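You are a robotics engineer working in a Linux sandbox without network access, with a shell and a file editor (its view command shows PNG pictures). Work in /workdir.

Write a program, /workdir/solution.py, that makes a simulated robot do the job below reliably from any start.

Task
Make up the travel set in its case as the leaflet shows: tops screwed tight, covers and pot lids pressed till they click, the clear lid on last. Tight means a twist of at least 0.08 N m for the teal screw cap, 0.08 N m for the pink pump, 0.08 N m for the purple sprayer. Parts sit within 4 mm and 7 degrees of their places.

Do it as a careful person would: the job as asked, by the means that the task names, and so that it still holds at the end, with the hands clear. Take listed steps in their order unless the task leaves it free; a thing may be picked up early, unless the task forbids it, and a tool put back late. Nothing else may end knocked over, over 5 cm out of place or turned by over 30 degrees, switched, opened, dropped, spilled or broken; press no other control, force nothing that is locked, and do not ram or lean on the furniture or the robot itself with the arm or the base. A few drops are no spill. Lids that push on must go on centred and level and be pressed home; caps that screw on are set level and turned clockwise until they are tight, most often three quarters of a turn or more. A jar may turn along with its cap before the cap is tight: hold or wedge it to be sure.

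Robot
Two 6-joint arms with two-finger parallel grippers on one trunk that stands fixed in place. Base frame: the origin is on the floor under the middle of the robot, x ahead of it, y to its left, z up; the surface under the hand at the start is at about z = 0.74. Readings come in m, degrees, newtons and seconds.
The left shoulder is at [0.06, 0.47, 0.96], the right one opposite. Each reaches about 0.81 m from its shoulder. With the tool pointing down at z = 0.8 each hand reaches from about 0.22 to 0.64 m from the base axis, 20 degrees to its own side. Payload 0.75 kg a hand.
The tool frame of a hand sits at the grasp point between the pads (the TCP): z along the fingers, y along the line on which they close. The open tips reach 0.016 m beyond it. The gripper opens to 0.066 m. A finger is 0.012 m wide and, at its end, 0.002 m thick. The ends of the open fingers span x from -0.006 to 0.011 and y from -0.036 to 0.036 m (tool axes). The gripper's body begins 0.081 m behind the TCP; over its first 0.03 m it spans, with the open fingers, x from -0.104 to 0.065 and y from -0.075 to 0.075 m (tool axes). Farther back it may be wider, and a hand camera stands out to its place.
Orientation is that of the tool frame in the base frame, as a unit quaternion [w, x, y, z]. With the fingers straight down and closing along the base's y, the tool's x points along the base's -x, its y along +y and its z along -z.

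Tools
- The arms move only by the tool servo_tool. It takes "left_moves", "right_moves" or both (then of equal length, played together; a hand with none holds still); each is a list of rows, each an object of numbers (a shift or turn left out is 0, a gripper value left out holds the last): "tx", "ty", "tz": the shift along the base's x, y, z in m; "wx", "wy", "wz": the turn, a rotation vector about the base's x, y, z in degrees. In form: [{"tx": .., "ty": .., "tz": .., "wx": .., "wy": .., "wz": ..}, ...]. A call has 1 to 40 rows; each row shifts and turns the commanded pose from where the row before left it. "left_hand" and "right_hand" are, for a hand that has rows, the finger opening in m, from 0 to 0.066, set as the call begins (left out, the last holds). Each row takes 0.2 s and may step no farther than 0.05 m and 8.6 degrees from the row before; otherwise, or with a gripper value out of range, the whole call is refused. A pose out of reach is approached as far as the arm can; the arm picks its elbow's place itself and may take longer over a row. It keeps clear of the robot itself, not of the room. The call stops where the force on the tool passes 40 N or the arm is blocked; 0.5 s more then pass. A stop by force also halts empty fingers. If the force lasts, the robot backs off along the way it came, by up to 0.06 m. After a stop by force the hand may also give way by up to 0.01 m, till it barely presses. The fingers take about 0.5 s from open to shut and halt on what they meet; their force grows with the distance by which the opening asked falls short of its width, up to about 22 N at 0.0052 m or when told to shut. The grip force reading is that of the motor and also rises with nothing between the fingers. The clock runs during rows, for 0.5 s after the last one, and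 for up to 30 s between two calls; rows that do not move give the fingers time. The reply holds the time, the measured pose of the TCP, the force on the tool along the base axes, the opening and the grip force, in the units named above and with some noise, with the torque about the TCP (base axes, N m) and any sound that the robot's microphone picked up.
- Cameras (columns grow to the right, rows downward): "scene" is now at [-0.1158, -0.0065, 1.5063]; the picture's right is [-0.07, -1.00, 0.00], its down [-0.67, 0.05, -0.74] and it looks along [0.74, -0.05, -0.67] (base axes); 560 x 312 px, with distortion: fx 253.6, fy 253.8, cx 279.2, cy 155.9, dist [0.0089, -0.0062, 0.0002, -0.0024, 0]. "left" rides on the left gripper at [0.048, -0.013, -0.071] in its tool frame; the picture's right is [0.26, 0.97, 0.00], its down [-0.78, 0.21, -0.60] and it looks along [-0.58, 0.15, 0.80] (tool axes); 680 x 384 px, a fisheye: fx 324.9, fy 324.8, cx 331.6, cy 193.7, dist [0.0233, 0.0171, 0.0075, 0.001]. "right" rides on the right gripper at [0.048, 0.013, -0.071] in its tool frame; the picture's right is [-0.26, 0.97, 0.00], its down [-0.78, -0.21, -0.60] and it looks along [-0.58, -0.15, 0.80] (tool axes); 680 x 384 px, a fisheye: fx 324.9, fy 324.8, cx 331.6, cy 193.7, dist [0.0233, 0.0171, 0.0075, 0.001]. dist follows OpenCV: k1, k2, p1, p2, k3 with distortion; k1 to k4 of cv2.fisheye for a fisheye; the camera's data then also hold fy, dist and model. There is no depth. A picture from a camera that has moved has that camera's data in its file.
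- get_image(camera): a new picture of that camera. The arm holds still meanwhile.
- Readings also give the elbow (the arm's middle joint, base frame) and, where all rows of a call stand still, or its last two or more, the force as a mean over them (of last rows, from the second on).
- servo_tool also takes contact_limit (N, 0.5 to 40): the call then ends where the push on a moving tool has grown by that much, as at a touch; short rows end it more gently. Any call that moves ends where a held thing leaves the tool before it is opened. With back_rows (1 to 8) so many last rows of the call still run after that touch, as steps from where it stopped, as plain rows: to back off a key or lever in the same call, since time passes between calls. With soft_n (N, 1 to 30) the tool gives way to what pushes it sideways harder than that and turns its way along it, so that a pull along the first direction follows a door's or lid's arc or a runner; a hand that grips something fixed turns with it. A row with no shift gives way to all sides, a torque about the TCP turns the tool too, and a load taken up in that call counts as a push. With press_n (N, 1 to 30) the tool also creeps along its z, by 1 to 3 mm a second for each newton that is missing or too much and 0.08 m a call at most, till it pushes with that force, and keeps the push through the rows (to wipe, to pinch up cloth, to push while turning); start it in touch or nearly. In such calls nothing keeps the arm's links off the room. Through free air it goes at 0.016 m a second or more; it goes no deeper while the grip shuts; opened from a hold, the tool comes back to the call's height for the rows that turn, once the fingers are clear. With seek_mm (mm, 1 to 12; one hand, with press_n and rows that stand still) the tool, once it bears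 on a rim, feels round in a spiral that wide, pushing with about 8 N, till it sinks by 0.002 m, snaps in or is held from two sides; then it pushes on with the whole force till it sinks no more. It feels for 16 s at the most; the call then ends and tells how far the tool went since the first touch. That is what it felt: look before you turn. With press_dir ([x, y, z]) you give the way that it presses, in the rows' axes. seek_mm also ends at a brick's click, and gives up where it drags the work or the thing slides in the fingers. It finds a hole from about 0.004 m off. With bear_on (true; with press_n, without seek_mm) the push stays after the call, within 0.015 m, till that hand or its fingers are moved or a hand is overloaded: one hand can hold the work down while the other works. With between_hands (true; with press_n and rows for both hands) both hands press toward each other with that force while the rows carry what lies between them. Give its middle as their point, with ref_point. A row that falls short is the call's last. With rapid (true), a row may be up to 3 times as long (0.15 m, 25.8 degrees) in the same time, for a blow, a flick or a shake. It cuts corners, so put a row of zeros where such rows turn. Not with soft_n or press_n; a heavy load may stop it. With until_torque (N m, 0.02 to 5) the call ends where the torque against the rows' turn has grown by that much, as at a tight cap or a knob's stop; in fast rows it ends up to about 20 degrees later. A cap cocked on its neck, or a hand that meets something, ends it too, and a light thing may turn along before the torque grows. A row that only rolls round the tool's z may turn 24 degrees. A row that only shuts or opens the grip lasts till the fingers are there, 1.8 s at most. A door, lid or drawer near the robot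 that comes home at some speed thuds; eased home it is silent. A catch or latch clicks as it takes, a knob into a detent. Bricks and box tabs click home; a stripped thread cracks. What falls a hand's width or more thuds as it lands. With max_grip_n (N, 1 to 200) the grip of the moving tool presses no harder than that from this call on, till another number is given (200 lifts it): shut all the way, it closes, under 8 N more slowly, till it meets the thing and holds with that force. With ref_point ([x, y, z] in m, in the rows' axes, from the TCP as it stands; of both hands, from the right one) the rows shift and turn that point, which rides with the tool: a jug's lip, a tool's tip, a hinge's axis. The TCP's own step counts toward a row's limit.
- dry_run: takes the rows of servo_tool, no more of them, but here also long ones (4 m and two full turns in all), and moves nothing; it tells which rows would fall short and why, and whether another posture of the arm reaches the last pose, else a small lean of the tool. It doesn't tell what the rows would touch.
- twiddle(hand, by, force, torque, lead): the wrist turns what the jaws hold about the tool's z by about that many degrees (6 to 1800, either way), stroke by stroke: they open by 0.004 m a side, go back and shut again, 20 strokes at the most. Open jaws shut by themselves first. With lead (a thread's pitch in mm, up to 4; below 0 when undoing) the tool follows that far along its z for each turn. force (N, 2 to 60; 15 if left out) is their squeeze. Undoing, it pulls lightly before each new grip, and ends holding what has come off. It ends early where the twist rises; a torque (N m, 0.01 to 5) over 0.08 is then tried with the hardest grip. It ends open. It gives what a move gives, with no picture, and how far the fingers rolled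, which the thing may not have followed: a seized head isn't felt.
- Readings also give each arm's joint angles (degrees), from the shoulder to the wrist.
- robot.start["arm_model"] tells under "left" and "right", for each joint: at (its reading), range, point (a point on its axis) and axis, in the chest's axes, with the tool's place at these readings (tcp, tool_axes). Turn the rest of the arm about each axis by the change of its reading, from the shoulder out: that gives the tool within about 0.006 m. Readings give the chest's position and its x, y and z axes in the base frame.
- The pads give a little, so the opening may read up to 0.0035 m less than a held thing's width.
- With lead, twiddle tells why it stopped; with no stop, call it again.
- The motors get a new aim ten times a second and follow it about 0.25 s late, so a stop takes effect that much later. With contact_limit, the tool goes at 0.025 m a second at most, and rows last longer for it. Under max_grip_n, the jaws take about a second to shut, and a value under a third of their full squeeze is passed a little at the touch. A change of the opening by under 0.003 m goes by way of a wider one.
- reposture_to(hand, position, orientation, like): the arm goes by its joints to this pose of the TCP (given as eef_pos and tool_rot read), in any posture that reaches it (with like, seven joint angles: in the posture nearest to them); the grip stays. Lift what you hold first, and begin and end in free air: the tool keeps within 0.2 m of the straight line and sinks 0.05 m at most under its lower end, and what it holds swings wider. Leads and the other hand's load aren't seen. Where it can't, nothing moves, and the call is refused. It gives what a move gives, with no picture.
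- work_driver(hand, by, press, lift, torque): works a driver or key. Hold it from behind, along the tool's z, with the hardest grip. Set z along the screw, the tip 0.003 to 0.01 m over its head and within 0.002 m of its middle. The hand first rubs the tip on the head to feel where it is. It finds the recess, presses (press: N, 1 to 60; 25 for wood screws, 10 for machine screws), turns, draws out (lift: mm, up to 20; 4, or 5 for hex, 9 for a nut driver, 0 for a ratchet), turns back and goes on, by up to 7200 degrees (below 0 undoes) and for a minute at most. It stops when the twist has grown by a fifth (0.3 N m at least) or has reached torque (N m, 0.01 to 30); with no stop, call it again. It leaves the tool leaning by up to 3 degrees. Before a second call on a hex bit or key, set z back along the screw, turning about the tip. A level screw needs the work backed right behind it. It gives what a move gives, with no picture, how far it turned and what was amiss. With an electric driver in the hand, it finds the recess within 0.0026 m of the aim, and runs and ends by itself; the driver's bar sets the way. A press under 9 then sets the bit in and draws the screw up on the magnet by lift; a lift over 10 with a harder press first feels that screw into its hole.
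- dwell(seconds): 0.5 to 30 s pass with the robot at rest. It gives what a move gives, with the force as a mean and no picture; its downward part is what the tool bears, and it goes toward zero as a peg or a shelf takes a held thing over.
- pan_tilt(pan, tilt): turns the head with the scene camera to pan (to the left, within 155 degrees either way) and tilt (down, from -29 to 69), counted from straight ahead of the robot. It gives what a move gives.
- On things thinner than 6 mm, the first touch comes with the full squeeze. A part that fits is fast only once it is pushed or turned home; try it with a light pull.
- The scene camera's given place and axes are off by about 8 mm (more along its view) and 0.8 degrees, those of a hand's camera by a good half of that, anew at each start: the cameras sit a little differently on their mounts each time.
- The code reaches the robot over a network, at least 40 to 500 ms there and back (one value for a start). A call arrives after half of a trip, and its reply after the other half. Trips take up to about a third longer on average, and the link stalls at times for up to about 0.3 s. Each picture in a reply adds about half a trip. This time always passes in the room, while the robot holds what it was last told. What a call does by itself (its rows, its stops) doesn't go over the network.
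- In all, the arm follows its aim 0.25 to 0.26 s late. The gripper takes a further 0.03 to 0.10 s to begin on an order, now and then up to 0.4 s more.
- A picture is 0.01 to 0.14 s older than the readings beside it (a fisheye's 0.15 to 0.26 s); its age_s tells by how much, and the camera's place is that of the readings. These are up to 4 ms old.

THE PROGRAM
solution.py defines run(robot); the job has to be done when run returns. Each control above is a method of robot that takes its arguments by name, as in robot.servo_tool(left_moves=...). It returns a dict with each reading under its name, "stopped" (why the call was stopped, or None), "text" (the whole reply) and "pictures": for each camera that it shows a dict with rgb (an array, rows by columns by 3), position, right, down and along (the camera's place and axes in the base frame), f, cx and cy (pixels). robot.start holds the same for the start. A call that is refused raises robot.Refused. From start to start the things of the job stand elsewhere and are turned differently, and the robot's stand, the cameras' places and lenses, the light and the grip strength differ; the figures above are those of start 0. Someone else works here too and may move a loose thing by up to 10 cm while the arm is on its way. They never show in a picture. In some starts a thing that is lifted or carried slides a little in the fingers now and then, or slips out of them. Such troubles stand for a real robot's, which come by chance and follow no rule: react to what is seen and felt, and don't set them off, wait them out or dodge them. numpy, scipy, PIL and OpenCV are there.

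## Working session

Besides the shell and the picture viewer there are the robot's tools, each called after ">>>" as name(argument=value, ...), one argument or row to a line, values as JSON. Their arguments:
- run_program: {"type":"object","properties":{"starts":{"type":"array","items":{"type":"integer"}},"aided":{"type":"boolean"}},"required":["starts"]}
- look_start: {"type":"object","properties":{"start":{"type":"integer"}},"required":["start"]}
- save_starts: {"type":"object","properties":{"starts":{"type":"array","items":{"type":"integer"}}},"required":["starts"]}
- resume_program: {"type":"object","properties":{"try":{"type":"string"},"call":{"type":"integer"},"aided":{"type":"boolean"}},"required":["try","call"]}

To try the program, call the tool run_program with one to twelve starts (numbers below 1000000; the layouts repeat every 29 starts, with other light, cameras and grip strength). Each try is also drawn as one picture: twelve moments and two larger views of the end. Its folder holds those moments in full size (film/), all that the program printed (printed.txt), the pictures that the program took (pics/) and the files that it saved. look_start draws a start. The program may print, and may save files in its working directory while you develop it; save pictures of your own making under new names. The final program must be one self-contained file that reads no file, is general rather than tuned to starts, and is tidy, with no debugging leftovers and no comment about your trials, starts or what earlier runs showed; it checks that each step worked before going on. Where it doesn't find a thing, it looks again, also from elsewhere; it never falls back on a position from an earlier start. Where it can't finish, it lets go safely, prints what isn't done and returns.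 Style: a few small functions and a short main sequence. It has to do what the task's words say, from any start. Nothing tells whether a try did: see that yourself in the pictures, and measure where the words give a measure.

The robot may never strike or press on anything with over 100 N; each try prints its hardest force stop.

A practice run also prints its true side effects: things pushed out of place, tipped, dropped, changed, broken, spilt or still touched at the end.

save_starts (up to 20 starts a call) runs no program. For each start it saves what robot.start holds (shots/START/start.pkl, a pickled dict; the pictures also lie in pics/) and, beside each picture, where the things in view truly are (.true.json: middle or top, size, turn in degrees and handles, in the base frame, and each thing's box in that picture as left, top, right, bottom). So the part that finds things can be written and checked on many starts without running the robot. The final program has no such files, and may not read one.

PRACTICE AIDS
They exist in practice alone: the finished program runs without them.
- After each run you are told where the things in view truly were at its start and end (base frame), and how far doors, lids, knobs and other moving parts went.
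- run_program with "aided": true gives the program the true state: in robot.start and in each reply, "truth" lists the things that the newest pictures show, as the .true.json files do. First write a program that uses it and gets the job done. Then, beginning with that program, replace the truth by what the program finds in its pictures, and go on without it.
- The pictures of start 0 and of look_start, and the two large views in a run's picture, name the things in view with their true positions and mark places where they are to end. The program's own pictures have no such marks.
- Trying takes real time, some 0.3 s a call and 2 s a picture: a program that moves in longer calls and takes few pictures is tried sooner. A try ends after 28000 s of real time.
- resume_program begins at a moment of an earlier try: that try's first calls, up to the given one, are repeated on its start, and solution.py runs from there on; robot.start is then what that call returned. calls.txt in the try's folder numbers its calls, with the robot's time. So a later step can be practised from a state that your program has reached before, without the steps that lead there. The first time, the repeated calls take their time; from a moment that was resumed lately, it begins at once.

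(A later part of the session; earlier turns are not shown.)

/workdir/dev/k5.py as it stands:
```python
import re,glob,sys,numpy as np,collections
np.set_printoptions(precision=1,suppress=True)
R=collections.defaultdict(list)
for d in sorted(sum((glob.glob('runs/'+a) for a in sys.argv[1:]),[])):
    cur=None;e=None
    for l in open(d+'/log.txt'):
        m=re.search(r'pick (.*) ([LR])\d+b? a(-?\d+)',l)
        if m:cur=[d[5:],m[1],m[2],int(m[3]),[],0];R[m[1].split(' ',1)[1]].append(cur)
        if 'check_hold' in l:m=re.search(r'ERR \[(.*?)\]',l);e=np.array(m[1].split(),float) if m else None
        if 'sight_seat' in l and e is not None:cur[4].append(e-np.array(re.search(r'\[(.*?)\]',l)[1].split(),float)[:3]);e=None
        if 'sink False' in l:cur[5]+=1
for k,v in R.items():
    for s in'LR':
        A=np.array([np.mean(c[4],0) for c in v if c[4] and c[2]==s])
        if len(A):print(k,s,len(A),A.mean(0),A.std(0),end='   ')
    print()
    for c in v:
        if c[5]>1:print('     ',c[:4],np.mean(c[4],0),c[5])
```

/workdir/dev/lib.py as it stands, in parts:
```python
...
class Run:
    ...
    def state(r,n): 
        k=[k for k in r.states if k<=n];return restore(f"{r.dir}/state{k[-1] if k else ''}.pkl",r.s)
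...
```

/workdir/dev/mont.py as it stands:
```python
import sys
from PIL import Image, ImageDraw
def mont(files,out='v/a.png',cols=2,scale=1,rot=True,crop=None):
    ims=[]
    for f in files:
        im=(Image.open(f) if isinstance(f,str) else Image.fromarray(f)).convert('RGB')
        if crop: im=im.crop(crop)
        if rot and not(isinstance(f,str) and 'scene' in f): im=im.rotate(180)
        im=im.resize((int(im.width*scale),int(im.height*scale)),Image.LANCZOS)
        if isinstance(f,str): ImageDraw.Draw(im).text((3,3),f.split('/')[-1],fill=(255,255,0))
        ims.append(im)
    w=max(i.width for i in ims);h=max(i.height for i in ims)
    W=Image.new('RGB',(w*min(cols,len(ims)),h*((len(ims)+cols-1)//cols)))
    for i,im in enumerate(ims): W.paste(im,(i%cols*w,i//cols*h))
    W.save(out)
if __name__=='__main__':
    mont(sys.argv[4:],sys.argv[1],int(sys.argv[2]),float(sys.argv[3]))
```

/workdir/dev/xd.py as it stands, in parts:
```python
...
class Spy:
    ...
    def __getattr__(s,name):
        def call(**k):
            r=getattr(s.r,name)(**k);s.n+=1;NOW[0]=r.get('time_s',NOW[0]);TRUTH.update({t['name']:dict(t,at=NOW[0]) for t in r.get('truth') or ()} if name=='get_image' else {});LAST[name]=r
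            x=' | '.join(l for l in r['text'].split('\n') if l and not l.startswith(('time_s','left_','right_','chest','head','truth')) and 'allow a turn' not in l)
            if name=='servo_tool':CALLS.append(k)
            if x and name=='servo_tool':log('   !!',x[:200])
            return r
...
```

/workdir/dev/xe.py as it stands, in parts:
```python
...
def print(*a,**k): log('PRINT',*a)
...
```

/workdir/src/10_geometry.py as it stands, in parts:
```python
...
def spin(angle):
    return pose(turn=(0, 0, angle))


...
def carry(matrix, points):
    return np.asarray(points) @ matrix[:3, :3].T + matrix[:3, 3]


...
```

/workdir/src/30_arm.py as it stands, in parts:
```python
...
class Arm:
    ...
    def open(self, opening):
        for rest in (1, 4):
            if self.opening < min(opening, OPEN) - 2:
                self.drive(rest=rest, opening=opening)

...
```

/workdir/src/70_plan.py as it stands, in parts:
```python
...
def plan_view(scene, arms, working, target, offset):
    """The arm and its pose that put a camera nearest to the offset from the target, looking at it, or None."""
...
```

```bash
cd /workdir; sed -i "s/r'pick (.\*)/r'(?:pick|approach) (.*)/" dev/k5.py; cat > /tmp/t.py <<'EOF'
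exec(open('/workdir/dev/lib.py').read())
import time
r=Run('042_start16');sc,arms=r.state(439)
t=time.time();bad=0;worst=[]
for x in (230,280,350,450,550,620):
  row=[]
  for y in (-450,-300,-150,0,90,200,450):
    T=np.array((x,y,765.));d=[]
    for s in range(4):
        o=carry(spin(20+90*s),(120,0,200));st=plan_view(sc,arms,arms[0],T,o)
        d.append(-1 if st is None else round(norm((st[1]@st[0].mount)[:3,3]-T-o)))
    row.append(str(d))
  print(x,*row)
print(time.time()-t)
for a in arms:
  for x in (190,30,-130):
    for y in (100,270,440):
        T=carry(sc.board,(x,-a.sense*y,0));st=plan_view(sc,arms,a,T,(0,0,310));print(st[0].side[0],((st[1]@st[0].mount)[:3,3]-T).round(),end=' ')
  print()
EOF
python /tmp/t.py; dev/mk 1
```

```text
230 [0, 0, 78, 0] [0, 26, 78, 0] [0, 0, 131, 0] [0, 0, 104, 26] [0, 0, 104, 0] [0, 0, 78, 0] [0, 0, 78, 0]
280 [0, 0, 26, 0] [0, 0, 26, 0] [26, 0, 78, 0] [0, 0, 26, 26] [0, 0, 26, 0] [0, 0, 26, 0] [0, 0, 26, 0]
350 [0, 0, 0, 0] [0, 0, 0, 0] [52, 0, 26, 0] [52, 0, 0, 52] [0, 0, 0, 0] [78, 0, 0, 0] [0, 0, 0, 26]
450 [0, 0, 0, 0] [0, 26, 0, 0] [104, 0, 26, 0] [26, 0, 0, 0] [0, 0, 0, 78] [78, 39, 0, 0] [0, 0, 0, 78]
550 [26, 0, 0, 0] [52, 0, 0, 0] [157, 0, 0, 0] [104, 0, 0, 0] [52, 0, 26, 104] [52, 78, 0, 52] [26, 0, 0, 26]
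620 [78, 0, 0, 0] [78, 0, 0, 0] [209, 52, 0, 0] [131, 26, 0, 26] [104, 0, 0, 131] [78, 0, 26, 78] [78, 0, 0, 0]
4.7190330028533936
l [  0.   0. 310.] l [  0.   0. 310.] l [  0.   0. 310.] l [  0.   0. 310.] l [  0.   0. 310.] l [  0.   0. 310.] l [  0.   0. 310.] l [  0.   0. 310.] l [  0.   0. 310.] 
r [-31. -40. 325.] r [  0.   0. 310.] r [  0.   0. 310.] r [  0.   0. 310.] r [  0.   0. 310.] r [  0.   0. 310.] r [  0.   0. 310.] r [  0.   0. 310.] r [  0.   0. 310.] 
```

>>> run_program(
  starts=[16,22,23,24,25,26,27,28],
  aided=true,
)

```text
start 16: the program ran to its end; ended at 1277 s after 909 calls; force stops 0; side effects: none; picture: runs/043_start16/film.png
truly, at the start (base frame, m): teal travel bottle middle [0.378, 0.388, 0.79], turned -93.0 degrees; pink travel bottle middle [0.31, 0.313, 0.79], turned -148.0 degrees; purple travel bottle middle [0.291, 0.535, 0.757], turned 71.0 degrees; yellow travel pot middle [0.402, 0.46, 0.765], turned -163.0 degrees; green travel pot middle [0.275, -0.024, 0.768], turned 44.0 degrees; clear case lid middle [0.475, 0.323, 0.816], turned -90.0 degrees; teal screw cap middle [0.552, 0.005, 0.757], turned 77.0 degrees; pink pump middle [0.472, -0.142, 0.76], turned 123.0 degrees; purple sprayer middle [0.565, -0.062, 0.753], turned 59.0 degrees; pink pump cover middle [0.515, -0.337, 0.753], turned -178.0 degrees; purple sprayer cover middle [0.585, -0.198, 0.753], turned 90.0 degrees; yellow pot lid middle [0.331, -0.191, 0.756], turned 175.0 degrees; green pot lid middle [0.347, -0.273, 0.756], turned -171.0 degrees; brown felt board middle [0.405, 0.068, 0.771], turned -90.0 degrees; travel case middle [0.445, 0.068, 0.764], turned -90.0 degrees; travel set leaflet middle [0.717, 0.136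, 0.873], turned -91.0 degrees
truly, at the end (base frame, m): teal travel bottle middle [0.471, 0.125, 0.796], turned -92.0 degrees; pink travel bottle middle [0.471, 0.07, 0.796], turned -91.0 degrees; purple travel bottle middle [0.47, 0.014, 0.796], turned -92.0 degrees; green travel pot middle [0.414, 0.039, 0.786], turned -178.0 degrees; clear case lid middle [0.443, 0.069, 0.832], turned -91.0 degrees; teal screw cap middle [0.471, 0.125, 0.832], turned 59.0 degrees; pink pump middle [0.471, 0.07, 0.82], turned -170.0 degrees; purple sprayer middle [0.47, 0.014, 0.82], turned 15.0 degrees; pink pump cover middle [0.471, 0.07, 0.855], turned 11.0 degrees; purple sprayer cover middle [0.47, 0.014, 0.855], turned 44.0 degrees; yellow pot lid middle [0.414, 0.102, 0.805], turned -135.0 degrees; green pot lid middle [0.414, 0.039, 0.805], turned -104.0 degrees

start 22: the program ran to its end; ended at 1387 s after 896 calls; force stops 0; side effects: none; picture: runs/043_start22/film.png
truly, at the start (base frame, m): teal travel bottle middle [0.383, 0.216, 0.79], turned -176.0 degrees; pink travel bottle middle [0.488, 0.386, 0.79], turned 75.0 degrees; purple travel bottle middle [0.408, 0.351, 0.79], turned -83.0 degrees; yellow travel pot middle [0.428, 0.297, 0.768], turned -5.0 degrees; green travel pot middle [0.307, -0.134, 0.768], turned -63.0 degrees; clear case lid middle [0.568, 0.258, 0.816], turned -88.0 degrees; teal screw cap middle [0.595, -0.026, 0.757], turned 140.0 degrees; pink pump middle [0.65, -0.296, 0.753], turned 27.0 degrees; purple sprayer middle [0.502, -0.181, 0.76], turned -149.0 degrees; pink pump cover middle [0.444, -0.244, 0.762], turned -169.0 degrees; purple sprayer cover middle [0.372, -0.038, 0.762], turned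 -165.0 degrees; yellow pot lid middle [0.318, -0.327, 0.756], turned -136.0 degrees; green pot lid middle [0.514, -0.359, 0.756], turned -18.0 degrees; brown felt board middle [0.455, 0.018, 0.771], turned -90.0 degrees; travel case middle [0.495, 0.018, 0.764], turned -90.0 degrees
truly, at the end (base frame, m): teal travel bottle middle [0.519, 0.074, 0.796], turned -92.0 degrees; pink travel bottle middle [0.518, 0.019, 0.796], turned -92.0 degrees; purple travel bottle middle [0.516, -0.038, 0.796], turned -93.0 degrees; yellow travel pot middle [0.462, 0.052, 0.786], turned 23.0 degrees; green travel pot middle [0.461, -0.013, 0.786], turned 180.0 degrees; clear case lid middle [0.49, 0.02, 0.832], turned -91.0 degrees; teal screw cap middle [0.519, 0.074, 0.832], turned -104.0 degrees; pink pump middle [0.518, 0.019, 0.82], turned 168.0 degrees; purple sprayer middle [0.516, -0.038, 0.82], turned 180.0 degrees; pink pump cover middle [0.518, 0.019, 0.855], turned 164.0 degrees; purple sprayer cover middle [0.516, -0.038, 0.855], turned -138.0 degrees; yellow pot lid middle [0.462, 0.052, 0.805], turned 170.0 degrees; green pot lid middle [0.461, -0.013, 0.805], turned 30.0 degrees

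start 23: the program ran to its end; ended at 1609 s after 998 calls; force stops 0; side effects: none; picture: runs/043_start23/film.png
truly, at the start (base frame, m): teal travel bottle middle [0.446, 0.432, 0.782], turned 153.0 degrees; pink travel bottle middle [0.374, 0.451, 0.782], turned -165.0 degrees; purple travel bottle middle [0.304, 0.301, 0.79], turned -33.0 degrees; yellow travel pot middle [0.309, -0.23, 0.768], turned -27.0 degrees; green travel pot middle [0.33, 0.206, 0.768], turned 55.0 degrees; clear case lid middle [0.506, 0.238, 0.816], turned -62.0 degrees; teal screw cap middle [0.65, -0.293, 0.749], turned 47.0 degrees; pink pump middle [0.341, -0.172, 0.76], turned -156.0 degrees; purple sprayer middle [0.434, -0.103, 0.76], turned -96.0 degrees; pink pump cover middle [0.586, -0.163, 0.762], turned -126.0 degrees; purple sprayer cover middle [0.408, -0.397, 0.754], turned 172.0 degrees; yellow pot lid middle [0.505, -0.216, 0.756], turned 41.0 degrees; green pot lid middle [0.389, 0.009, 0.756], turned 156.0 degrees; travel case middle [0.495, 0.018, 0.764], turned -90.0 degrees; brown felt board middle [0.455, 0.018, 0.771], turned -90.0 degrees
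truly, at the end (base frame, m): teal travel bottle middle [0.521, 0.075, 0.796], turned -91.0 degrees; pink travel bottle middle [0.521, 0.019, 0.796], turned -89.0 degrees; purple travel bottle middle [0.522, -0.036, 0.796], turned -90.0 degrees; yellow travel pot middle [0.465, 0.05, 0.786], turned 30.0 degrees; green travel pot middle [0.465, -0.012, 0.786], turned 155.0 degrees; clear case lid middle [0.495, 0.02, 0.832], turned -90.0 degrees; teal screw cap middle [0.521, 0.075, 0.832], turned 6.0 degrees; pink pump middle [0.521, 0.019, 0.82], turned 109.0 degrees; purple sprayer middle [0.522, -0.036, 0.82], turned 92.0 degrees; pink pump cover middle [0.521, 0.019, 0.855], turned -64.0 degrees; purple sprayer cover middle [0.522, -0.036, 0.855], turned 165.0 degrees; yellow pot lid middle [0.465, 0.05, 0.805], turned 88.0 degrees; green pot lid middle [0.465, -0.012, 0.805], turned 138.0 degrees
truly, parts that move: pedal bin lid turns from 0 (shut) to 94 (open) degrees: -0 at the start, -0 to -0 on the way, -0 at the end

start 24: the program ran to its end; ended at 1830 s after 1281 calls; force stops 1, the hardest at 40 N; side effects: none; picture: runs/043_start24/film.png
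truly, at the start (base frame, m): teal travel bottle middle [0.42, 0.364, 0.79], turned 177.0 degrees; pink travel bottle middle [0.345, 0.587, 0.782], turned -3.0 degrees; purple travel bottle middle [0.352, 0.334, 0.79], turned -3.0 degrees; yellow travel pot middle [0.327, 0.246, 0.768], turned -173.0 degrees; green travel pot middle [0.321, -0.127, 0.768], turned 3.0 degrees; clear case lid middle [0.525, 0.423, 0.816], turned -90.0 degrees; teal screw cap middle [0.449, 0.288, 0.757], turned -93.0 degrees; pink pump middle [0.475, -0.076, 0.76], turned -123.0 degrees; purple sprayer middle [0.307, 0.018, 0.76], turned 94.0 degrees; pink pump cover middle [0.438, -0.209, 0.762], turned 0.0 degrees; purple sprayer cover middle [0.47, -0.124, 0.762], turned -161.0 degrees; yellow pot lid middle [0.562, 0.028, 0.756], turned 45.0 degrees; green pot lid middle [0.696, -0.201, 0.748], turned 34.0 degrees; travel case middle [0.495, 0.168, 0.764], turned -90.0 degrees; brown felt board middle [0.455, 0.168, 0.771], turned -90.0 degrees; travel set leaflet middle [0.784, 0.144, 0.873], turned -79.0 degrees
truly, at the end (base frame, m): teal travel bottle middle [0.548, 0.225, 0.796], turned -86.0 degrees; pink travel bottle middle [0.551, 0.171, 0.796], turned -86.0 degrees; purple travel bottle middle [0.555, 0.113, 0.796], turned -86.0 degrees; yellow travel pot middle [0.494, 0.198, 0.786], turned -156.0 degrees; green travel pot middle [0.498, 0.135, 0.786], turned 109.0 degrees; clear case lid middle [0.524, 0.168, 0.832], turned -86.0 degrees; teal screw cap middle [0.548, 0.225, 0.832], turned 84.0 degrees; pink pump middle [0.551, 0.171, 0.82], turned 107.0 degrees; purple sprayer middle [0.555, 0.113, 0.82], turned 126.0 degrees; pink pump cover middle [0.551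, 0.171, 0.855], turned -54.0 degrees; purple sprayer cover middle [0.555, 0.113, 0.855], turned 36.0 degrees; yellow pot lid middle [0.494, 0.198, 0.805], turned -93.0 degrees; green pot lid middle [0.706, -0.201, 0.748], turned 32.0 degrees
truly, parts that move: pedal bin lid turns from 0 (shut) to 94 (open) degrees: -0 at the start, -0 to -0 on the way, -0 at the end

start 25: the program ran to its end; ended at 1231 s after 912 calls; force stops 0; side effects: none; picture: runs/043_start25/film.png
truly, at the start (base frame, m): teal travel bottle middle [0.561, 0.144, 0.79], turned -82.0 degrees; pink travel bottle middle [0.459, 0.251, 0.79], turned -107.0 degrees; purple travel bottle middle [0.342, 0.44, 0.757], turned 18.0 degrees; yellow travel pot middle [0.651, 0.139, 0.768], turned -94.0 degrees; green travel pot middle [0.352, 0.034, 0.768], turned -171.0 degrees; clear case lid middle [0.653, 0.332, 0.816], turned 168.0 degrees; teal screw cap middle [0.496, -0.32, 0.757], turned -77.0 degrees; pink pump middle [0.574, -0.407, 0.758], turned 69.0 degrees; purple sprayer middle [0.398, -0.041, 0.76], turned -147.0 degrees; pink pump cover middle [0.546, -0.113, 0.762], turned -107.0 degrees; purple sprayer cover middle [0.369, -0.36, 0.762], turned 38.0 degrees; yellow pot lid middle [0.531, -0.241, 0.756], turned 125.0 degrees; green pot lid middle [0.463, -0.138, 0.756], turned -72.0 degrees; travel case middle [0.545, 0.018, 0.764], turned -90.0 degrees; brown felt board middle [0.505, 0.018, 0.771], turned -90.0 degrees
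truly, at the end (base frame, m): teal travel bottle middle [0.561, 0.144, 0.79], turned -82.0 degrees; pink travel bottle middle [0.568, 0.017, 0.796], turned -92.0 degrees; purple travel bottle middle [0.567, -0.039, 0.796], turned -92.0 degrees; yellow travel pot middle [0.512, 0.049, 0.786], turned -115.0 degrees; green travel pot middle [0.511, -0.014, 0.786], turned -144.0 degrees; clear case lid middle [0.54, 0.017, 0.832], turned 89.0 degrees; teal screw cap middle [0.496, -0.32, 0.757], turned -77.0 degrees; pink pump middle [0.568, 0.017, 0.82], turned 95.0 degrees; purple sprayer middle [0.567, -0.039, 0.82], turned 79.0 degrees; pink pump cover middle [0.568, 0.017, 0.855], turned -140.0 degrees; purple sprayer cover middle [0.567, -0.039, 0.855], turned 117.0 degrees; yellow pot lid middle [0.512, 0.049, 0.805], turned -170.0 degrees; green pot lid middle [0.511, -0.014, 0.805], turned -151.0 degrees
truly, parts that move: pedal bin lid turns from 0 (shut) to 94 (open) degrees: -0 at the start, -0 to -0 on the way, -0 at the end

start 26: the program ran to its end; ended at 1429 s after 1016 calls; force stops 0; side effects: none; picture: runs/043_start26/film.png
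truly, at the start (base frame, m): teal travel bottle middle [0.4, 0.23, 0.79], turned -54.0 degrees; pink travel bottle middle [0.457, 0.461, 0.782], turned 84.0 degrees; purple travel bottle middle [0.448, 0.337, 0.79], turned -115.0 degrees; yellow travel pot middle [0.389, 0.43, 0.76], turned -28.0 degrees; green travel pot middle [0.36, 0.331, 0.768], turned 99.0 degrees; clear case lid middle [0.578, 0.244, 0.816], turned -106.0 degrees; teal screw cap middle [0.506, -0.16, 0.757], turned -146.0 degrees; pink pump middle [0.524, -0.327, 0.76], turned 71.0 degrees; purple sprayer middle [0.362, -0.151, 0.76], turned 72.0 degrees; pink pump cover middle [0.635, -0.345, 0.762], turned 155.0 degrees; purple sprayer cover middle [0.387, -0.09, 0.762], turned -44.0 degrees; yellow pot lid middle [0.436, -0.026, 0.756], turned 82.0 degrees; green pot lid middle [0.361, -0.333, 0.756], turned 79.0 degrees; brown felt board middle [0.505, 0.018, 0.771], turned -90.0 degrees; travel case middle [0.545, 0.018, 0.764], turned -90.0 degrees
truly, at the end (base frame, m): teal travel bottle middle [0.575, 0.072, 0.796], turned -93.0 degrees; pink travel bottle middle [0.575, 0.016, 0.796], turned -93.0 degrees; purple travel bottle middle [0.572, -0.041, 0.796], turned -92.0 degrees; yellow travel pot middle [0.519, 0.05, 0.786], turned -120.0 degrees; green travel pot middle [0.518, -0.014, 0.786], turned 143.0 degrees; clear case lid middle [0.548, 0.016, 0.832], turned -92.0 degrees; teal screw cap middle [0.575, 0.072, 0.832], turned -153.0 degrees; pink pump middle [0.575, 0.016, 0.82], turned 114.0 degrees; purple sprayer middle [0.572, -0.041, 0.82], turned 161.0 degrees; pink pump cover middle [0.575, 0.016, 0.855], turned 165.0 degrees; purple sprayer cover middle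 [0.572, -0.041, 0.855], turned -9.0 degrees; yellow pot lid middle [0.519, 0.05, 0.805], turned 110.0 degrees; green pot lid middle [0.518, -0.014, 0.805], turned 148.0 degrees
truly, parts that move: pedal bin lid turns from 0 (shut) to 94 (open) degrees: -0 at the start, -0 to -0 on the way, -0 at the end

start 27: the program ran to its end; ended at 1607 s after 920 calls; force stops 0; side effects: none; picture: runs/043_start27/film.png
truly, at the start (base frame, m): teal travel bottle middle [0.39, 0.467, 0.782], turned -59.0 degrees; pink travel bottle middle [0.464, 0.483, 0.757], turned 3.0 degrees; purple travel bottle middle [0.411, 0.322, 0.79], turned 115.0 degrees; yellow travel pot middle [0.301, -0.075, 0.768], turned 58.0 degrees; green travel pot middle [0.379, -0.164, 0.768], turned -17.0 degrees; clear case lid middle [0.525, 0.273, 0.816], turned -90.0 degrees; teal screw cap middle [0.603, -0.205, 0.757], turned -50.0 degrees; pink pump middle [0.507, -0.429, 0.757], turned -1.0 degrees; purple sprayer middle [0.297, -0.206, 0.753], turned -104.0 degrees; pink pump cover middle [0.303, -0.253, 0.762], turned -46.0 degrees; purple sprayer cover middle [0.508, -0.206, 0.762], turned -78.0 degrees; yellow pot lid middle [0.517, -0.149, 0.756], turned -21.0 degrees; green pot lid middle [0.556, -0.349, 0.756], turned 32.0 degrees; brown felt board middle [0.455, 0.018, 0.771], turned -90.0 degrees; travel case middle [0.495, 0.018, 0.764], turned -90.0 degrees
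truly, at the end (base frame, m): teal travel bottle middle [0.524, 0.073, 0.796], turned -94.0 degrees; pink travel bottle middle [0.522, 0.016, 0.796], turned -92.0 degrees; purple travel bottle middle [0.521, -0.039, 0.796], turned -93.0 degrees; yellow travel pot middle [0.468, 0.051, 0.786], turned 98.0 degrees; green travel pot middle [0.466, -0.013, 0.786], turned -75.0 degrees; clear case lid middle [0.496, 0.018, 0.832], turned -93.0 degrees; teal screw cap middle [0.524, 0.073, 0.832], turned -116.0 degrees; pink pump middle [0.522, 0.016, 0.82], turned 159.0 degrees; purple sprayer middle [0.521, -0.039, 0.82], turned 6.0 degrees; pink pump cover middle [0.522, 0.016, 0.855], turned -102.0 degrees; purple sprayer cover middle [0.521, -0.039, 0.855], turned 23.0 degrees; yellow pot lid middle [0.468, 0.051, 0.805], turned 32.0 degrees; green pot lid middle [0.466, -0.013, 0.805], turned -5.0 degrees
truly, parts that move: pedal bin lid turns from 0 (shut) to 94 (open) degrees: -0 at the start, -0 to -0 on the way, -0 at the end

start 28: the program ran to its end; ended at 1265 s after 881 calls; force stops 0; side effects: none; picture: runs/043_start28/film.png
truly, at the start (base frame, m): teal travel bottle middle [0.349, 0.119, 0.79], turned 39.0 degrees; pink travel bottle middle [0.418, 0.58, 0.782], turned -142.0 degrees; purple travel bottle middle [0.315, 0.467, 0.79], turned -71.0 degrees; yellow travel pot middle [0.426, 0.518, 0.764], turned 172.0 degrees; green travel pot middle [0.317, 0.043, 0.768], turned -122.0 degrees; clear case lid middle [0.497, 0.357, 0.816], turned -169.0 degrees; teal screw cap middle [0.433, -0.027, 0.757], turned -175.0 degrees; pink pump middle [0.605, 0.0, 0.76], turned -63.0 degrees; purple sprayer middle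 [0.555, -0.264, 0.761], turned 112.0 degrees; pink pump cover middle [0.345, -0.291, 0.753], turned 10.0 degrees; purple sprayer cover middle [0.485, -0.056, 0.762], turned 125.0 degrees; yellow pot lid middle [0.295, -0.215, 0.755], turned 96.0 degrees; green pot lid middle [0.419, -0.221, 0.756], turned -76.0 degrees; travel case middle [0.495, 0.118, 0.764], turned -90.0 degrees; brown felt board middle [0.455, 0.118, 0.771], turned -90.0 degrees
truly, at the end (base frame, m): teal travel bottle middle [0.523, 0.173, 0.796], turned -90.0 degrees; pink travel bottle middle [0.522, 0.118, 0.796], turned -91.0 degrees; purple travel bottle middle [0.523, 0.062, 0.796], turned -91.0 degrees; yellow travel pot middle [0.467, 0.149, 0.786], turned 111.0 degrees; green travel pot middle [0.467, 0.085, 0.786], turned 175.0 degrees; clear case lid middle [0.496, 0.118, 0.832], turned -90.0 degrees; teal screw cap middle [0.523, 0.173, 0.832], turned 146.0 degrees; pink pump middle [0.522, 0.118, 0.82], turned 151.0 degrees; purple sprayer middle [0.523, 0.062, 0.82], turned 94.0 degrees; pink pump cover middle [0.522, 0.118, 0.855], turned 140.0 degrees; purple sprayer cover middle [0.523, 0.062, 0.855], turned 104.0 degrees; yellow pot lid middle [0.467, 0.149, 0.805], turned -24.0 degrees; green pot lid middle [0.467, 0.085, 0.805], turned -130.0 degrees
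truly, parts that move: pedal bin lid turns from 0 (shut) to 94 (open) degrees: -0 at the start, -0 to -0 on the way, -0 at the end
```

```bash
cd /workdir; dev/sm
```

```text
--- runs/043_start16
1274 PRINT The travel set is made up.
1277 end cpu 71
--- runs/043_start22
331 sink False [0.7 -0.6 19.7 -0.1 -0.4 -0.3]
1383 PRINT The travel set is made up.
1387 end cpu 65
--- runs/043_start23
1044 !! heard: thud | stopped in row 14 (right hand): the held thing left the tool; the commanded pose is now the measured one
1053 PRINT A setback with the pink cover: stopped in row 14 (right hand): the held thing left the tool; the commanded pose is now the measured one.
1143 !! heard: thud | stopped in row 12 (right hand): the held thing left the tool; the commanded pose is now the measured one
1152 PRINT A setback with the pink cover: stopped in row 12 (right hand): the held thing left the tool; the commanded pose is now the measured one.
1272 PRINT A setback with the purple cover: stopped in row 11 (right hand): the held thing left the tool; the commanded pose is now the measured one.
1435 sink False [0.9 -0.8 4.1 -0.4 -0.4 0.1]
1604 PRINT The travel set is made up.
1609 end cpu 51
--- runs/043_start24
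1114 !! stops so far: 1, the hardest at 40 N | stopped in row 6 (right hand): the force on the tool passed its limit at 40 N (the readings are from af
1123 PRINT A setback with the green pot lid: stopped in row 6 (right hand): the force on the tool passed its limit at 40 N (the readings are from afte
1189 PRINT A setback with the green pot lid: the green pot lid is not where it was.
1300 PRINT A setback with the green pot lid: the green pot lid is not where it was.
1392 PRINT A setback with the green pot lid: the fingers have missed the green pot lid.
1454 PRINT A setback with the green pot lid: the green pot lid is not where it was.
1454 PRINT A setback with the green pot lid: dev limit.
1454 FAILED the green pot lid could not be fitted
1577 sink False [0.7 0.5 11.1 -0.6 0.2 0.4]
1628 sink False [1.5 -1.4 15.1 -1.1 -0.2 0.1]
1682 sink False [0.3 -0.5 13.4 -0.4 0.1 0.2]
1738 sink False [1.7 -1.7 13.9 -1 -0.2 0.3]
1806 OFFSEAT clear lid #222 0.89/374 [-6.3 1.5 -1.2 0 0 -1.1]
1825 PRINT The travel set is made up.
1830 end cpu 71
--- runs/043_start25
189 PRINT A setback with the teal bottle: dev limit.
189 FAILED the teal bottle could not be fitted
314 sink False [0 -0.8 23.6 0.1 0.7 -0]
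332 sink False [0.3 0 23.9 -0.2 -0.5 0.1]
349 sink False [1 1.3 23.4 0 -0.4 0.4]
380 SKIPPED teal screw cap
464 sink False [0.6 2.3 14.9 0.4 -0.8 0.2]
888 sink False [-1.2 0.8 27.5 0.2 0.1 -0.6]
1176 sink False [0.4 0 108.7 -0.1 0.2 0.2]
1227 PRINT The travel set is made up.
1231 end cpu 51
--- runs/043_start26
1425 PRINT The travel set is made up.
1429 end cpu 43
--- runs/043_start27
152 OFF pink pump [1.6 -1.7 3.8] tilt 105 106 dy 0
248 PRINT A setback with the pink bottle: the pink bottle is not where it was.
297 !! heard: thud | stopped in row 13 (left hand): the held thing left the tool; the commanded pose is now the measured one
308 PRINT A setback with the pink bottle: stopped in row 13 (left hand): the held thing left the tool; the commanded pose is now the measured one.
1602 PRINT The travel set is made up.
1607 end cpu 51
--- runs/043_start28
1262 PRINT The travel set is made up.
1265 end cpu 44
```

```bash
cd /workdir; dev/L 043_start25 100 400 170 | head -70; echo; dev/L 043_start24 1040 1460 190
```

```text
127 take_stock cpu 8
127 == teal bottle call 80
127 approach teal bottle L50 a-30 l30>30 c8
150 refit #37 [13.4 3.9 0.9 4.6 -13.2 1] 0.97/118 ERR [4.4 1 -0.3] t14/0
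150 == teal bottle call 82
150 approach teal bottle L50 a-30 l44>30 c9
158 refit #39 [-13.7 -4.5 -0.9 -4.6 13.2 -0.8] 1.00/131 ERR [0.3 -0.1 0] t0/0
158 == teal bottle call 86
158 approach teal bottle L50 a-30 l30>30 c8
161 refit #40 [9.5 3.5 0.4 3.6 -9 0.2] 0.94/115 ERR [3.2 0.7 -0.2] t10/0
161 == teal bottle call 88
161 approach teal bottle L50 a-30 l39>30 c8
168 refit #42 [-9.5 -3.6 -0.4 -3.6 9 -0.9] 0.98/126 ERR [0.2 -0.1 0] t0/0
168 == teal bottle call 92
168 approach teal bottle L50 a-30 l30>30 c8
171 refit #43 [9 3.4 0.4 3.7 -8.8 0.6] 0.96/117 ERR [2.8 0.5 -0.2] t10/0
171 == teal bottle call 94
171 approach teal bottle L50 a-30 l39>30 c8
178 refit #45 [-9.1 -3.6 -0.4 -3.8 8.7 -0] 0.99/127 ERR [0.1 -0.3 0] t0/0
178 == teal bottle call 98
178 approach teal bottle L50 a-30 l30>30 c8
181 refit #46 [9.6 3.7 0.4 3.6 -9 0.1] 0.96/117 ERR [3.1 0.7 -0.2] t10/0
181 == teal bottle call 100
181 approach teal bottle L50 a-30 l40>30 c8
189 refit #48 [-9.6 -3.6 -0.4 -3.6 9 -0.2] 0.92/119 ERR [0.1 -0.3 0] t0/0
189 PRINT A setback with the teal bottle: dev limit.
189 PRINT A setback with the teal bottle: dev limit.
189 PRINT A setback with the teal bottle: dev limit.
189 PRINT A setback with the teal bottle: dev limit.
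189 PRINT A setback with the teal bottle: dev limit.
189 PRINT A setback with the teal bottle: dev limit.
189 PRINT A setback with the teal bottle: dev limit.
189 FAILED the teal bottle could not be fitted
189 == pink bottle call 104
189 approach pink bottle L50 a-40 l40>40 c14
192 refit #49 [0.1 -0.3 0 0 0 -0.3] 1.00/128 ERR [-0.2 -0.5 -0] t0/0
194 refit #50 [0 0.1 0 0 0 0.3] 0.92/117 ERR [-0.1 -0.4 -0] t0/0
204 check_hold #51 [1.8 0.2 1.8 0 1.7 0] 1.00/36 w33.9 ERR [1 -0.5 -0.4] t2/0
204 sight_seat [0.1 -0.3 0.1 -0.1 0 0] 0.99/212
206 check_hold #52 [-0.1 0.1 0.3 0 0 -0] 1.00/39 w33.9 ERR [1.9 -0.4 -1.4] t0/2
206 sight_seat [0.1 -0.3 0.3 -0.1 0.1 0.1] 1.00/215
225 sink True [0.7 0.4 -0.2 -1.3 0.6 0.4]
225 path -0.9,1.0,2.0 -0.4,1.0,1.2 -1.1,1.7,0.8 -0.2,1.4,1.8 0.2,0.7,2.0 0.5,0.9,-1.6 1.0,0.7,-2.5 1.3,0.2,-3.0 1.7,-0.3,-3.5 1.3,0.5,-4.1 1.3,0.5,-4.2 1.2,0.6,-4.4 1.1,0
232 onseat pink bottle #53 1.00/93 [1.4 0.6 -0.9 0 -1.5 0.2]
232 == purple bottle call 142
232 approach purple bottle L50 a-90 l0>0 c26 @413,231,t90
243 refit #55 [0 -0.3 0 0 0 -0.1] 0.99/162 ERR [-1.1 0.9 0.4] t90/90
245 refit #56 [0.2 0.1 0 0 0 -0] 1.00/162 ERR [-0.9 1 0.4] t90/90
251 set_down 
255 check_hold #57 [-0.3 0.1 0.4 0 0.4 0.1] 0.98/128 w33.9 ERR [-1 1 -0] t89/90
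262 == purple bottle call 160
262 approach purple bottle R77 a-50 l40>50 c19
277 refit #59 [-0.3 -1.4 -0.8 0.5 0.6 -0.7] 0.99/129 ERR [-1.5 0.8 0.4] t90/90
279 refit #60 [0.2 0 0 0 0 0.1] 0.98/125 ERR [-1.3 0.8 0.4] t90/90
294 check_hold #61 [2.8 -0.1 3.7 0.1 4.6 -0] 1.00/60 w16.6 ERR [0.4 0.8 -0.2] t4/0
294 sight_seat [-0.8 0.7 0.2 -0.1 0 0.3] 1.00/178
296 check_hold #62 [0 -0.1 0.3 0 0.2 -0] 1.00/60 w16.6 ERR [0.5 1.1 0.3] t0/5
296 sight_seat [-0.7 0.8 0.5 -0.1 0 0.3] 0.99/180
314 sink False [0 -0.8 23.6 0.1 0.7 -0]
314 path -0.3,-0.5,2.9 -0.5,-0.2,2.1 -0.1,-0.1,0.5 1.3,1.4,0.6 0.4,-0.7,-0.8 1.7,0.4,-2.2 1.7,0.5,-2.2 1.7,0.4,-2.3 1.7,0.4,-2.3 1.2,0.0,-2.4 1.1,-0.2,-2.4 1.0,-0.3,-2.4 
316 check_hold #63 [0 0 -0.3 0.1 -1.1 -0.1] 0.77/49 w16.6 ERR [1.1 1.5 -0.2] t1/5
316 sight_seat [-0.8 0.7 0.3 0 0 0.3] 0.99/217
318 check_hold #64 [-1.1 0 0.4 0 -0.3 0] 0.97/61 w16.6 ERR [1 1 -0.8] t0/4
318 sight_seat [-0.9 0.5 0.2 -0.1 0 0.2] 0.97/181
332 sink False [0.3 0 23.9 -0.2 -0.5 0.1]
332 path 0.2,1.5,5.7 0.4,1.4,4.7 0.5,1.7,3.8 -1.2,-1.3,0.3 -1.8,-1.4,-1.3 -1.3,-2.0,-0.9 0.2,0.9,-0.5 0.1,1.0,-0.9 0.1,-0.5,-1.9 0.0,-0.7,-1.9 0.0,-0.7,-2.0 0.2,-0.4,-2.0
335 check_hold #65 [0.9 -0.1 0.3 0.1 1.4 -0.1] 0.93/56 w16.6 ERR [0.8 0.6 -0.3] t1/4
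335 sight_seat [-0.7 0.6 0.5 0 0 0.2] 0.99/221
336 check_hold #66 [-1 0 0.1 0 -1.2 0] 0.97/60 w16.6 ERR [1.3 0.5 -1.7] t1/5
336 sight_seat [-0.7 0.3 0.4 -0.1 0 0.2] 0.99/180

1041 check_hold #121 [-0.9 0.2 0.3 0 0.2 0] 0.85/63 w38.3 ERR [0.5 -0.2 -1.1] t1/0
1048 == yellow pot lid call 703
1048 approach yellow pot lid L10 a0 l0>0 c9
1057 refit #122 [-0.4 0 1 -0.1 0.4 -0] 1.00/107 ERR [0.3 0.1 -0.1] t0/0
1059 refit #123 [0.2 0 0 0 0 0] 0.99/106 ERR [0.5 0.1 -0.1] t0/0
1072 check_hold #124 [-0.4 0.2 1.1 -0.1 0 0] 1.00/54 w38.3 ERR [0 0.4 -1.7] t1/0
1072 sight_seat [-0.1 -0.1 -0.1 0 0 0] 0.98/170 1.00/32
1074 check_hold #125 [-0.3 0.1 0.4 0 0.1 0] 1.00/47 w38.3 ERR [0.8 0.3 -2.2] t0/0
1074 sight_seat [-0.2 -0.3 -0.2 0 0 0] 0.97/173 1.00/27
1087 sink True [0.1 0.6 1.9 -0.3 0 -0.1]
1087 path 1.1,-0.3,3.4 -0.8,-0.4,1.4 -0.9,-0.4,1.3 -0.3,1.1,0.4 -0.4,1.4,-0.1 -0.7,-0.4,-1.0 0.3,-0.8,-1.0 0.1,-0.6,-1.5 -0.2,-0.3,-2.4 -0.7,1.0,-4.4 0.1,0.6,-4.4
1088 !! heard: snap
1088 press True [0 0.1 -2.1]
1093 onseat yellow pot lid #126 1.00/63 [0.8 -0.8 -0.9 0.7 0.6 -0]
1093 == green pot lid call 739
1093 approach green pot lid R0 a55 l55>55 c28 @374,-4,t0
1109 refit #128 [-0.5 0.9 0 0 0 0] 1.00/107 ERR [0.7 1.4 -0.1] t0/0
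1110 refit #129 [0 0 0 0 0 0] 0.00/0 ERR [0.8 1.4 -0.1] t0/0
1114 !! stops so far: 1, the hardest at 40 N | stopped in row 6 (right hand): the force on the tool passed its limit at 40 N (the readings are from after the stop); the commanded pose is now
1114 recover 
1115 !! stops so far: 1, the hardest at 40 N
1117 !! stops so far: 1, the hardest at 40 N
1117 find_case_again 
1121 !! stops so far: 1, the hardest at 40 N
1123 !! stops so far: 1, the hardest at 40 N
1123 PRINT A setback with the green pot lid: stopped in row 6 (right hand): the force on the tool passed its limit at 40 N (the readings are from after the stop); the commanded pose is now t
1123 == green pot lid call 753
1123 search 
1123 look_round [695 -192.1 747.9]
1127 !! stops so far: 1, the hardest at 40 N
1131 !! stops so far: 1, the hardest at 40 N
1133 !! stops so far: 1, the hardest at 40 N
1136 !! stops so far: 1, the hardest at 40 N
1140 !! stops so far: 1, the hardest at 40 N
1140 take_stock cpu 44
1140 approach green pot lid R0 a41 l41>41 c34 @374,-4,t0
1150 !! stops so far: 1, the hardest at 40 N
1154 !! stops so far: 1, the hardest at 40 N
1154 refit #136 [-0.8 0 0 0 0 0] 1.00/107 ERR [-3.3 -1.3 -0.1] t0/0
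1156 !! stops so far: 1, the hardest at 40 N
1156 refit #137 [-0.2 0.1 0 0 0 0] 0.98/105 ERR [-3.5 -1.2 -0.1] t0/0
1157 !! stops so far: 1, the hardest at 40 N
1159 !! stops so far: 1, the hardest at 40 N
1164 !! stops so far: 1, the hardest at 40 N
1166 !! stops so far: 1, the hardest at 40 N
1166 set_down 
1172 !! stops so far: 1, the hardest at 40 N
1172 check_hold #138 [0 0 0 0 0 0] 0.00/0 w0.0 ERR [-316 188.2 31.4] t1/0
1174 !! stops so far: 1, the hardest at 40 N
1175 !! stops so far: 1, the hardest at 40 N
1176 !! stops so far: 1, the hardest at 40 N
1177 !! stops so far: 1, the hardest at 40 N
1178 !! stops so far: 1, the hardest at 40 N
1179 !! stops so far: 1, the hardest at 40 N
1179 == green pot lid call 780
1179 approach green pot lid L10 a0 l0>0 c12
1184 !! stops so far: 1, the hardest at 40 N
1189 !! stops so far: 1, the hardest at 40 N
1189 PRINT A setback with the green pot lid: the green pot lid is not where it was.
1189 == green pot lid call 783
1189 search 
1189 look_round [374.8 -4.5 753.5]
1191 !! stops so far: 1, the hardest at 40 N
1195 !! stops so far: 1, the hardest at 40 N
1200 !! stops so far: 1, the hardest at 40 N
1203 !! stops so far: 1, the hardest at 40 N
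1207 !! stops so far: 1, the hardest at 40 N
1207 take_stock cpu 48
1211 !! stops so far: 1, the hardest at 40 N
1215 !! stops so far: 1, the hardest at 40 N
1217 !! stops so far: 1, the hardest at 40 N
1222 !! stops so far: 1, the hardest at 40 N
1226 !! stops so far: 1, the hardest at 40 N
1228 !! stops so far: 1, the hardest at 40 N
1231 !! stops so far: 1, the hardest at 40 N
1233 !! stops so far: 1, the hardest at 40 N
1235 !! stops so far: 1, the hardest at 40 N
1237 !! stops so far: 1, the hardest at 40 N
1239 !! stops so far: 1, the hardest at 40 N
1239 take_stock cpu 48
1239 look_round [696 -192.7 747.9]
1243 !! stops so far: 1, the hardest at 40 N
1245 !! stops so far: 1, the hardest at 40 N
1248 !! stops so far: 1, the hardest at 40 N
1251 !! stops so far: 1, the hardest at 40 N
1251 approach green pot lid R0 a43 l44>44 c31 @374,-4,t0
1261 !! stops so far: 1, the hardest at 40 N
1265 !! stops so far: 1, the hardest at 40 N
1265 refit #158 [-0.7 0 0 0 0 0] 0.93/99 ERR [4.9 1.4 -0.1] t0/0
1267 !! stops so far: 1, the hardest at 40 N
1267 refit #159 [0 0.1 0 0 0 0] 0.92/98 ERR [5 1.5 -0.1] t0/0
1268 !! stops so far: 1, the hardest at 40 N
1270 !! stops so far: 1, the hardest at 40 N
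1276 !! stops so far: 1, the hardest at 40 N
1277 !! stops so far: 1, the hardest at 40 N
1277 set_down 
1284 !! stops so far: 1, the hardest at 40 N
1284 check_hold #160 [0 0 0 0 0 0] 0.00/0 w0.3 ERR [-318.4 184.5 28.4] t1/0
1285 !! stops so far: 1, the hardest at 40 N
1286 !! stops so far: 1, the hardest at 40 N
1287 !! stops so far: 1, the hardest at 40 N
1288 !! stops so far: 1, the hardest at 40 N
1289 !! stops so far: 1, the hardest at 40 N
1291 !! stops so far: 1, the hardest at 40 N
1291 == green pot lid call 838
1291 approach green pot lid L10 a-10 l10>10 c8
1296 !! stops so far: 1, the hardest at 40 N
1300 !! stops so far: 1, the hardest at 40 N
1300 PRINT A setback with the green pot lid: the green pot lid is not where it was.
1300 == green pot lid call 841
1300 search 
1300 look_round [377.3 0.3 758.5]
1302 !! stops so far: 1, the hardest at 40 N
1306 !! stops so far: 1, the hardest at 40 N
1309 !! stops so far: 1, the hardest at 40 N
1312 !! stops so far: 1, the hardest at 40 N
1316 !! stops so far: 1, the hardest at 40 N
1316 take_stock cpu 53
1320 !! stops so far: 1, the hardest at 40 N
1324 !! stops so far: 1, the hardest at 40 N
1326 !! stops so far: 1, the hardest at 40 N
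1331 !! stops so far: 1, the hardest at 40 N
1335 !! stops so far: 1, the hardest at 40 N
1337 !! stops so far: 1, the hardest at 40 N
1339 !! stops so far: 1, the hardest at 40 N
1342 !! stops so far: 1, the hardest at 40 N
1344 !! stops so far: 1, the hardest at 40 N
1346 !! stops so far: 1, the hardest at 40 N
1348 !! stops so far: 1, the hardest at 40 N
1348 take_stock cpu 54
1348 look_round [701.5 -192.9 747.9]
1352 !! stops so far: 1, the hardest at 40 N
1354 !! stops so far: 1, the hardest at 40 N
1356 !! stops so far: 1, the hardest at 40 N
1359 !! stops so far: 1, the hardest at 40 N
1359 approach green pot lid R0 a46 l46>46 c32 @374,-4,t0
1366 !! stops so far: 1, the hardest at 40 N
1371 !! stops so far: 1, the hardest at 40 N
1371 refit #180 [-0.6 0.1 0 0 0 0] 0.91/97 ERR [8.3 1.5 -0.1] t0/0
1372 !! stops so far: 1, the hardest at 40 N
1372 refit #181 [-0.2 0.1 0 0 0 0] 0.91/97 ERR [8.1 1.6 -0.1] t0/0
1374 !! stops so far: 1, the hardest at 40 N
1376 !! stops so far: 1, the hardest at 40 N
1381 !! stops so far: 1, the hardest at 40 N
1383 !! stops so far: 1, the hardest at 40 N
1383 recover 
1384 !! stops so far: 1, the hardest at 40 N
1386 !! stops so far: 1, the hardest at 40 N
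1386 find_case_again 
1390 !! stops so far: 1, the hardest at 40 N
1392 !! stops so far: 1, the hardest at 40 N
1392 PRINT A setback with the green pot lid: the fingers have missed the green pot lid.
1392 == green pot lid call 893
1392 search 
1392 look_round [700.2 -192.5 747.9]
1396 !! stops so far: 1, the hardest at 40 N
1400 !! stops so far: 1, the hardest at 40 N
1402 !! stops so far: 1, the hardest at 40 N
1405 !! stops so far: 1, the hardest at 40 N
1408 !! stops so far: 1, the hardest at 40 N
1408 take_stock cpu 59
1408 approach green pot lid R0 a45 l45>45 c37 @374,-4,t0
1415 !! stops so far: 1, the hardest at 40 N
1420 !! stops so far: 1, the hardest at 40 N
1420 refit #188 [-0.1 0 0 0 0 0] 0.73/78 ERR [-0.1 0.9 -0.1] t0/0
1421 !! stops so far: 1, the hardest at 40 N
1421 refit #189 [-0.3 0 0 0 0 0] 0.71/76 ERR [-0.4 0.9 -0.1] t0/0
1423 !! stops so far: 1, the hardest at 40 N
1424 !! stops so far: 1, the hardest at 40 N
1430 !! stops so far: 1, the hardest at 40 N
1431 !! stops so far: 1, the hardest at 40 N
1431 set_down 
1438 !! stops so far: 1, the hardest at 40 N
1438 check_hold #190 [0 0 0 0 0 0] 0.00/0 w0.0 ERR [-344 180.5 24.6] t1/0
1440 !! stops so far: 1, the hardest at 40 N
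1440 !! stops so far: 1, the hardest at 40 N
1441 !! stops so far: 1, the hardest at 40 N
1442 !! stops so far: 1, the hardest at 40 N
1444 !! stops so far: 1, the hardest at 40 N
1445 !! stops so far: 1, the hardest at 40 N
1445 == green pot lid call 920
1445 approach green pot lid L10 a-10 l10>10 c8
1450 !! stops so far: 1, the hardest at 40 N
1454 !! stops so far: 1, the hardest at 40 N
1454 PRINT A setback with the green pot lid: the green pot lid is not where it was.
1454 PRINT A setback with the green pot lid: dev limit.
1454 PRINT A setback with the green pot lid: dev limit.
1454 PRINT A setback with the green pot lid: dev limit.
1454 PRINT A setback with the green pot lid: dev limit.
1454 PRINT A setback with the green pot lid: dev limit.
1454 PRINT A setback with the green pot lid: dev limit.
1454 PRINT A setback with the green pot lid: dev limit.
1454 FAILED the green pot lid could not be fitted
1454 == clear lid call 923
1454 search 
1454 look_round [380.5 -4.9 756.6]
1457 !! stops so far: 1, the hardest at 40 N
1460 !! stops so far: 1, the hardest at 40 N
```

View /workdir/runs/043_start24/film.png

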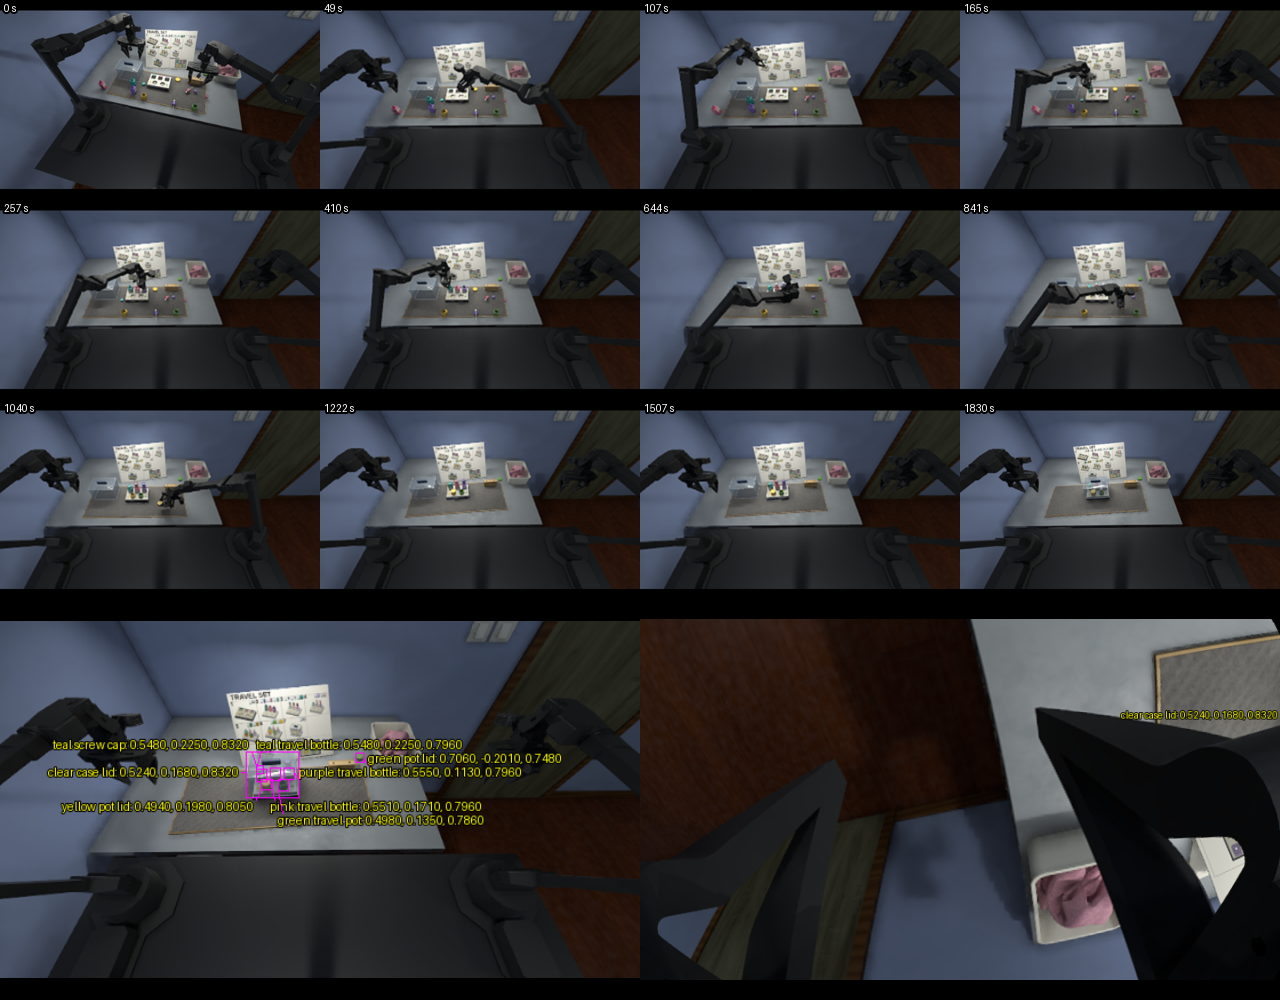

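```bash
cd /workdir; sed -i "s/and 'allow a turn' not in l)/and 'allow a turn' not in l and not l.startswith('stops so far'))/" dev/xd.py; cat dev/k4.py; cat dev/d4.py; python dev/k4.py 043_start24 'green pot lid' 1093 1118; python dev/d4.py 043_start24 0.9 2 127 128 129 136
```

```text
exec(open('dev/lib.py').read())
pat,name,t0,t1=sys.argv[1],sys.argv[2],float(sys.argv[3]),float(sys.argv[4])
r=Run(pat);n=max(int(l.split()[-1]) for l in open(r.dir+'/log.txt') if ' == ' in l and int(l.split()[0])<=t0);sc,arms=r.state(n);p=part(sc,name)
for d in unpickle(r.dir+'/drives.pkl'):
    if t0<=d['t']<=t1:
        a=arms[d['side']=='right'];T=a.tool_at(d['reading']+a.offsets);G=a.tool_at(d['goal']+a.offsets);k=d['calls'][-1] if d['calls'] else {}
        by=[b for b in d['by'] if b not in('move','mv','g','glide')][0];P=arm_points(a,T,38)
        print(f"{d['t']:.0f}",by,(carry(T,PINCH)-p.place[:3,3]).round(1),'g',(carry(G,PINCH)-p.place[:3,3]).round(1),round(lean_of(T)),k.get(a.side+'_hand',''),f'gap {sc.gaps(P,[p]).min():.0f} trunk {TRUNK.gap(P):.0f}')
exec(open('dev/lib.py').read())
# d4 pattern scale cols idx...
r=Run(sys.argv[1]);ims=[]
for i in map(int,sys.argv[4:]):
    x=r.D[i-1];ims.append(cv2.imdecode(x['pic']['rgb'],1))
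mont(ims,'v/a.png',int(sys.argv[3]),float(sys.argv[2]))
1093 release [-231.8  401.8  122.3] g [-231.7  401.6  124.3] 1 0.066 gap 20 trunk 20
1098 travel [-398.3  660.9  287.9] g [-399.  663.  291.] 0  gap 20 trunk 20
1103 travel [-87.7 -80.5 125.3] g [-85.3 -76.4 128.5] 67 0.066 gap 19 trunk 20
1109 travel [-75.1   9.2  67.3] g [-76.6   6.2  65.1] 55 0.066 gap 13 trunk 20
1110 approach [-43.9  14.3  48.4] g [-40.4   4.1  39.2] 55 0.047 gap -9 trunk 20
1112 pick [-18.1  18.2  48.8] g [-20.    2.5  24.8] 57 0.047 gap -10 trunk 20
1114 pick [ 2.8 20.7 49.7] g [ 2.8 20.7 49.7] 58  gap 3 trunk 20
1115 open [ 2.6 20.5 49.8] g [ 2.8 20.7 49.7] 57 0.059 gap 3 trunk 20
1117 recover [  3.6  21.6 101.5] g [ 2.6 20.5 99.8] 58  gap 20 trunk 20
```

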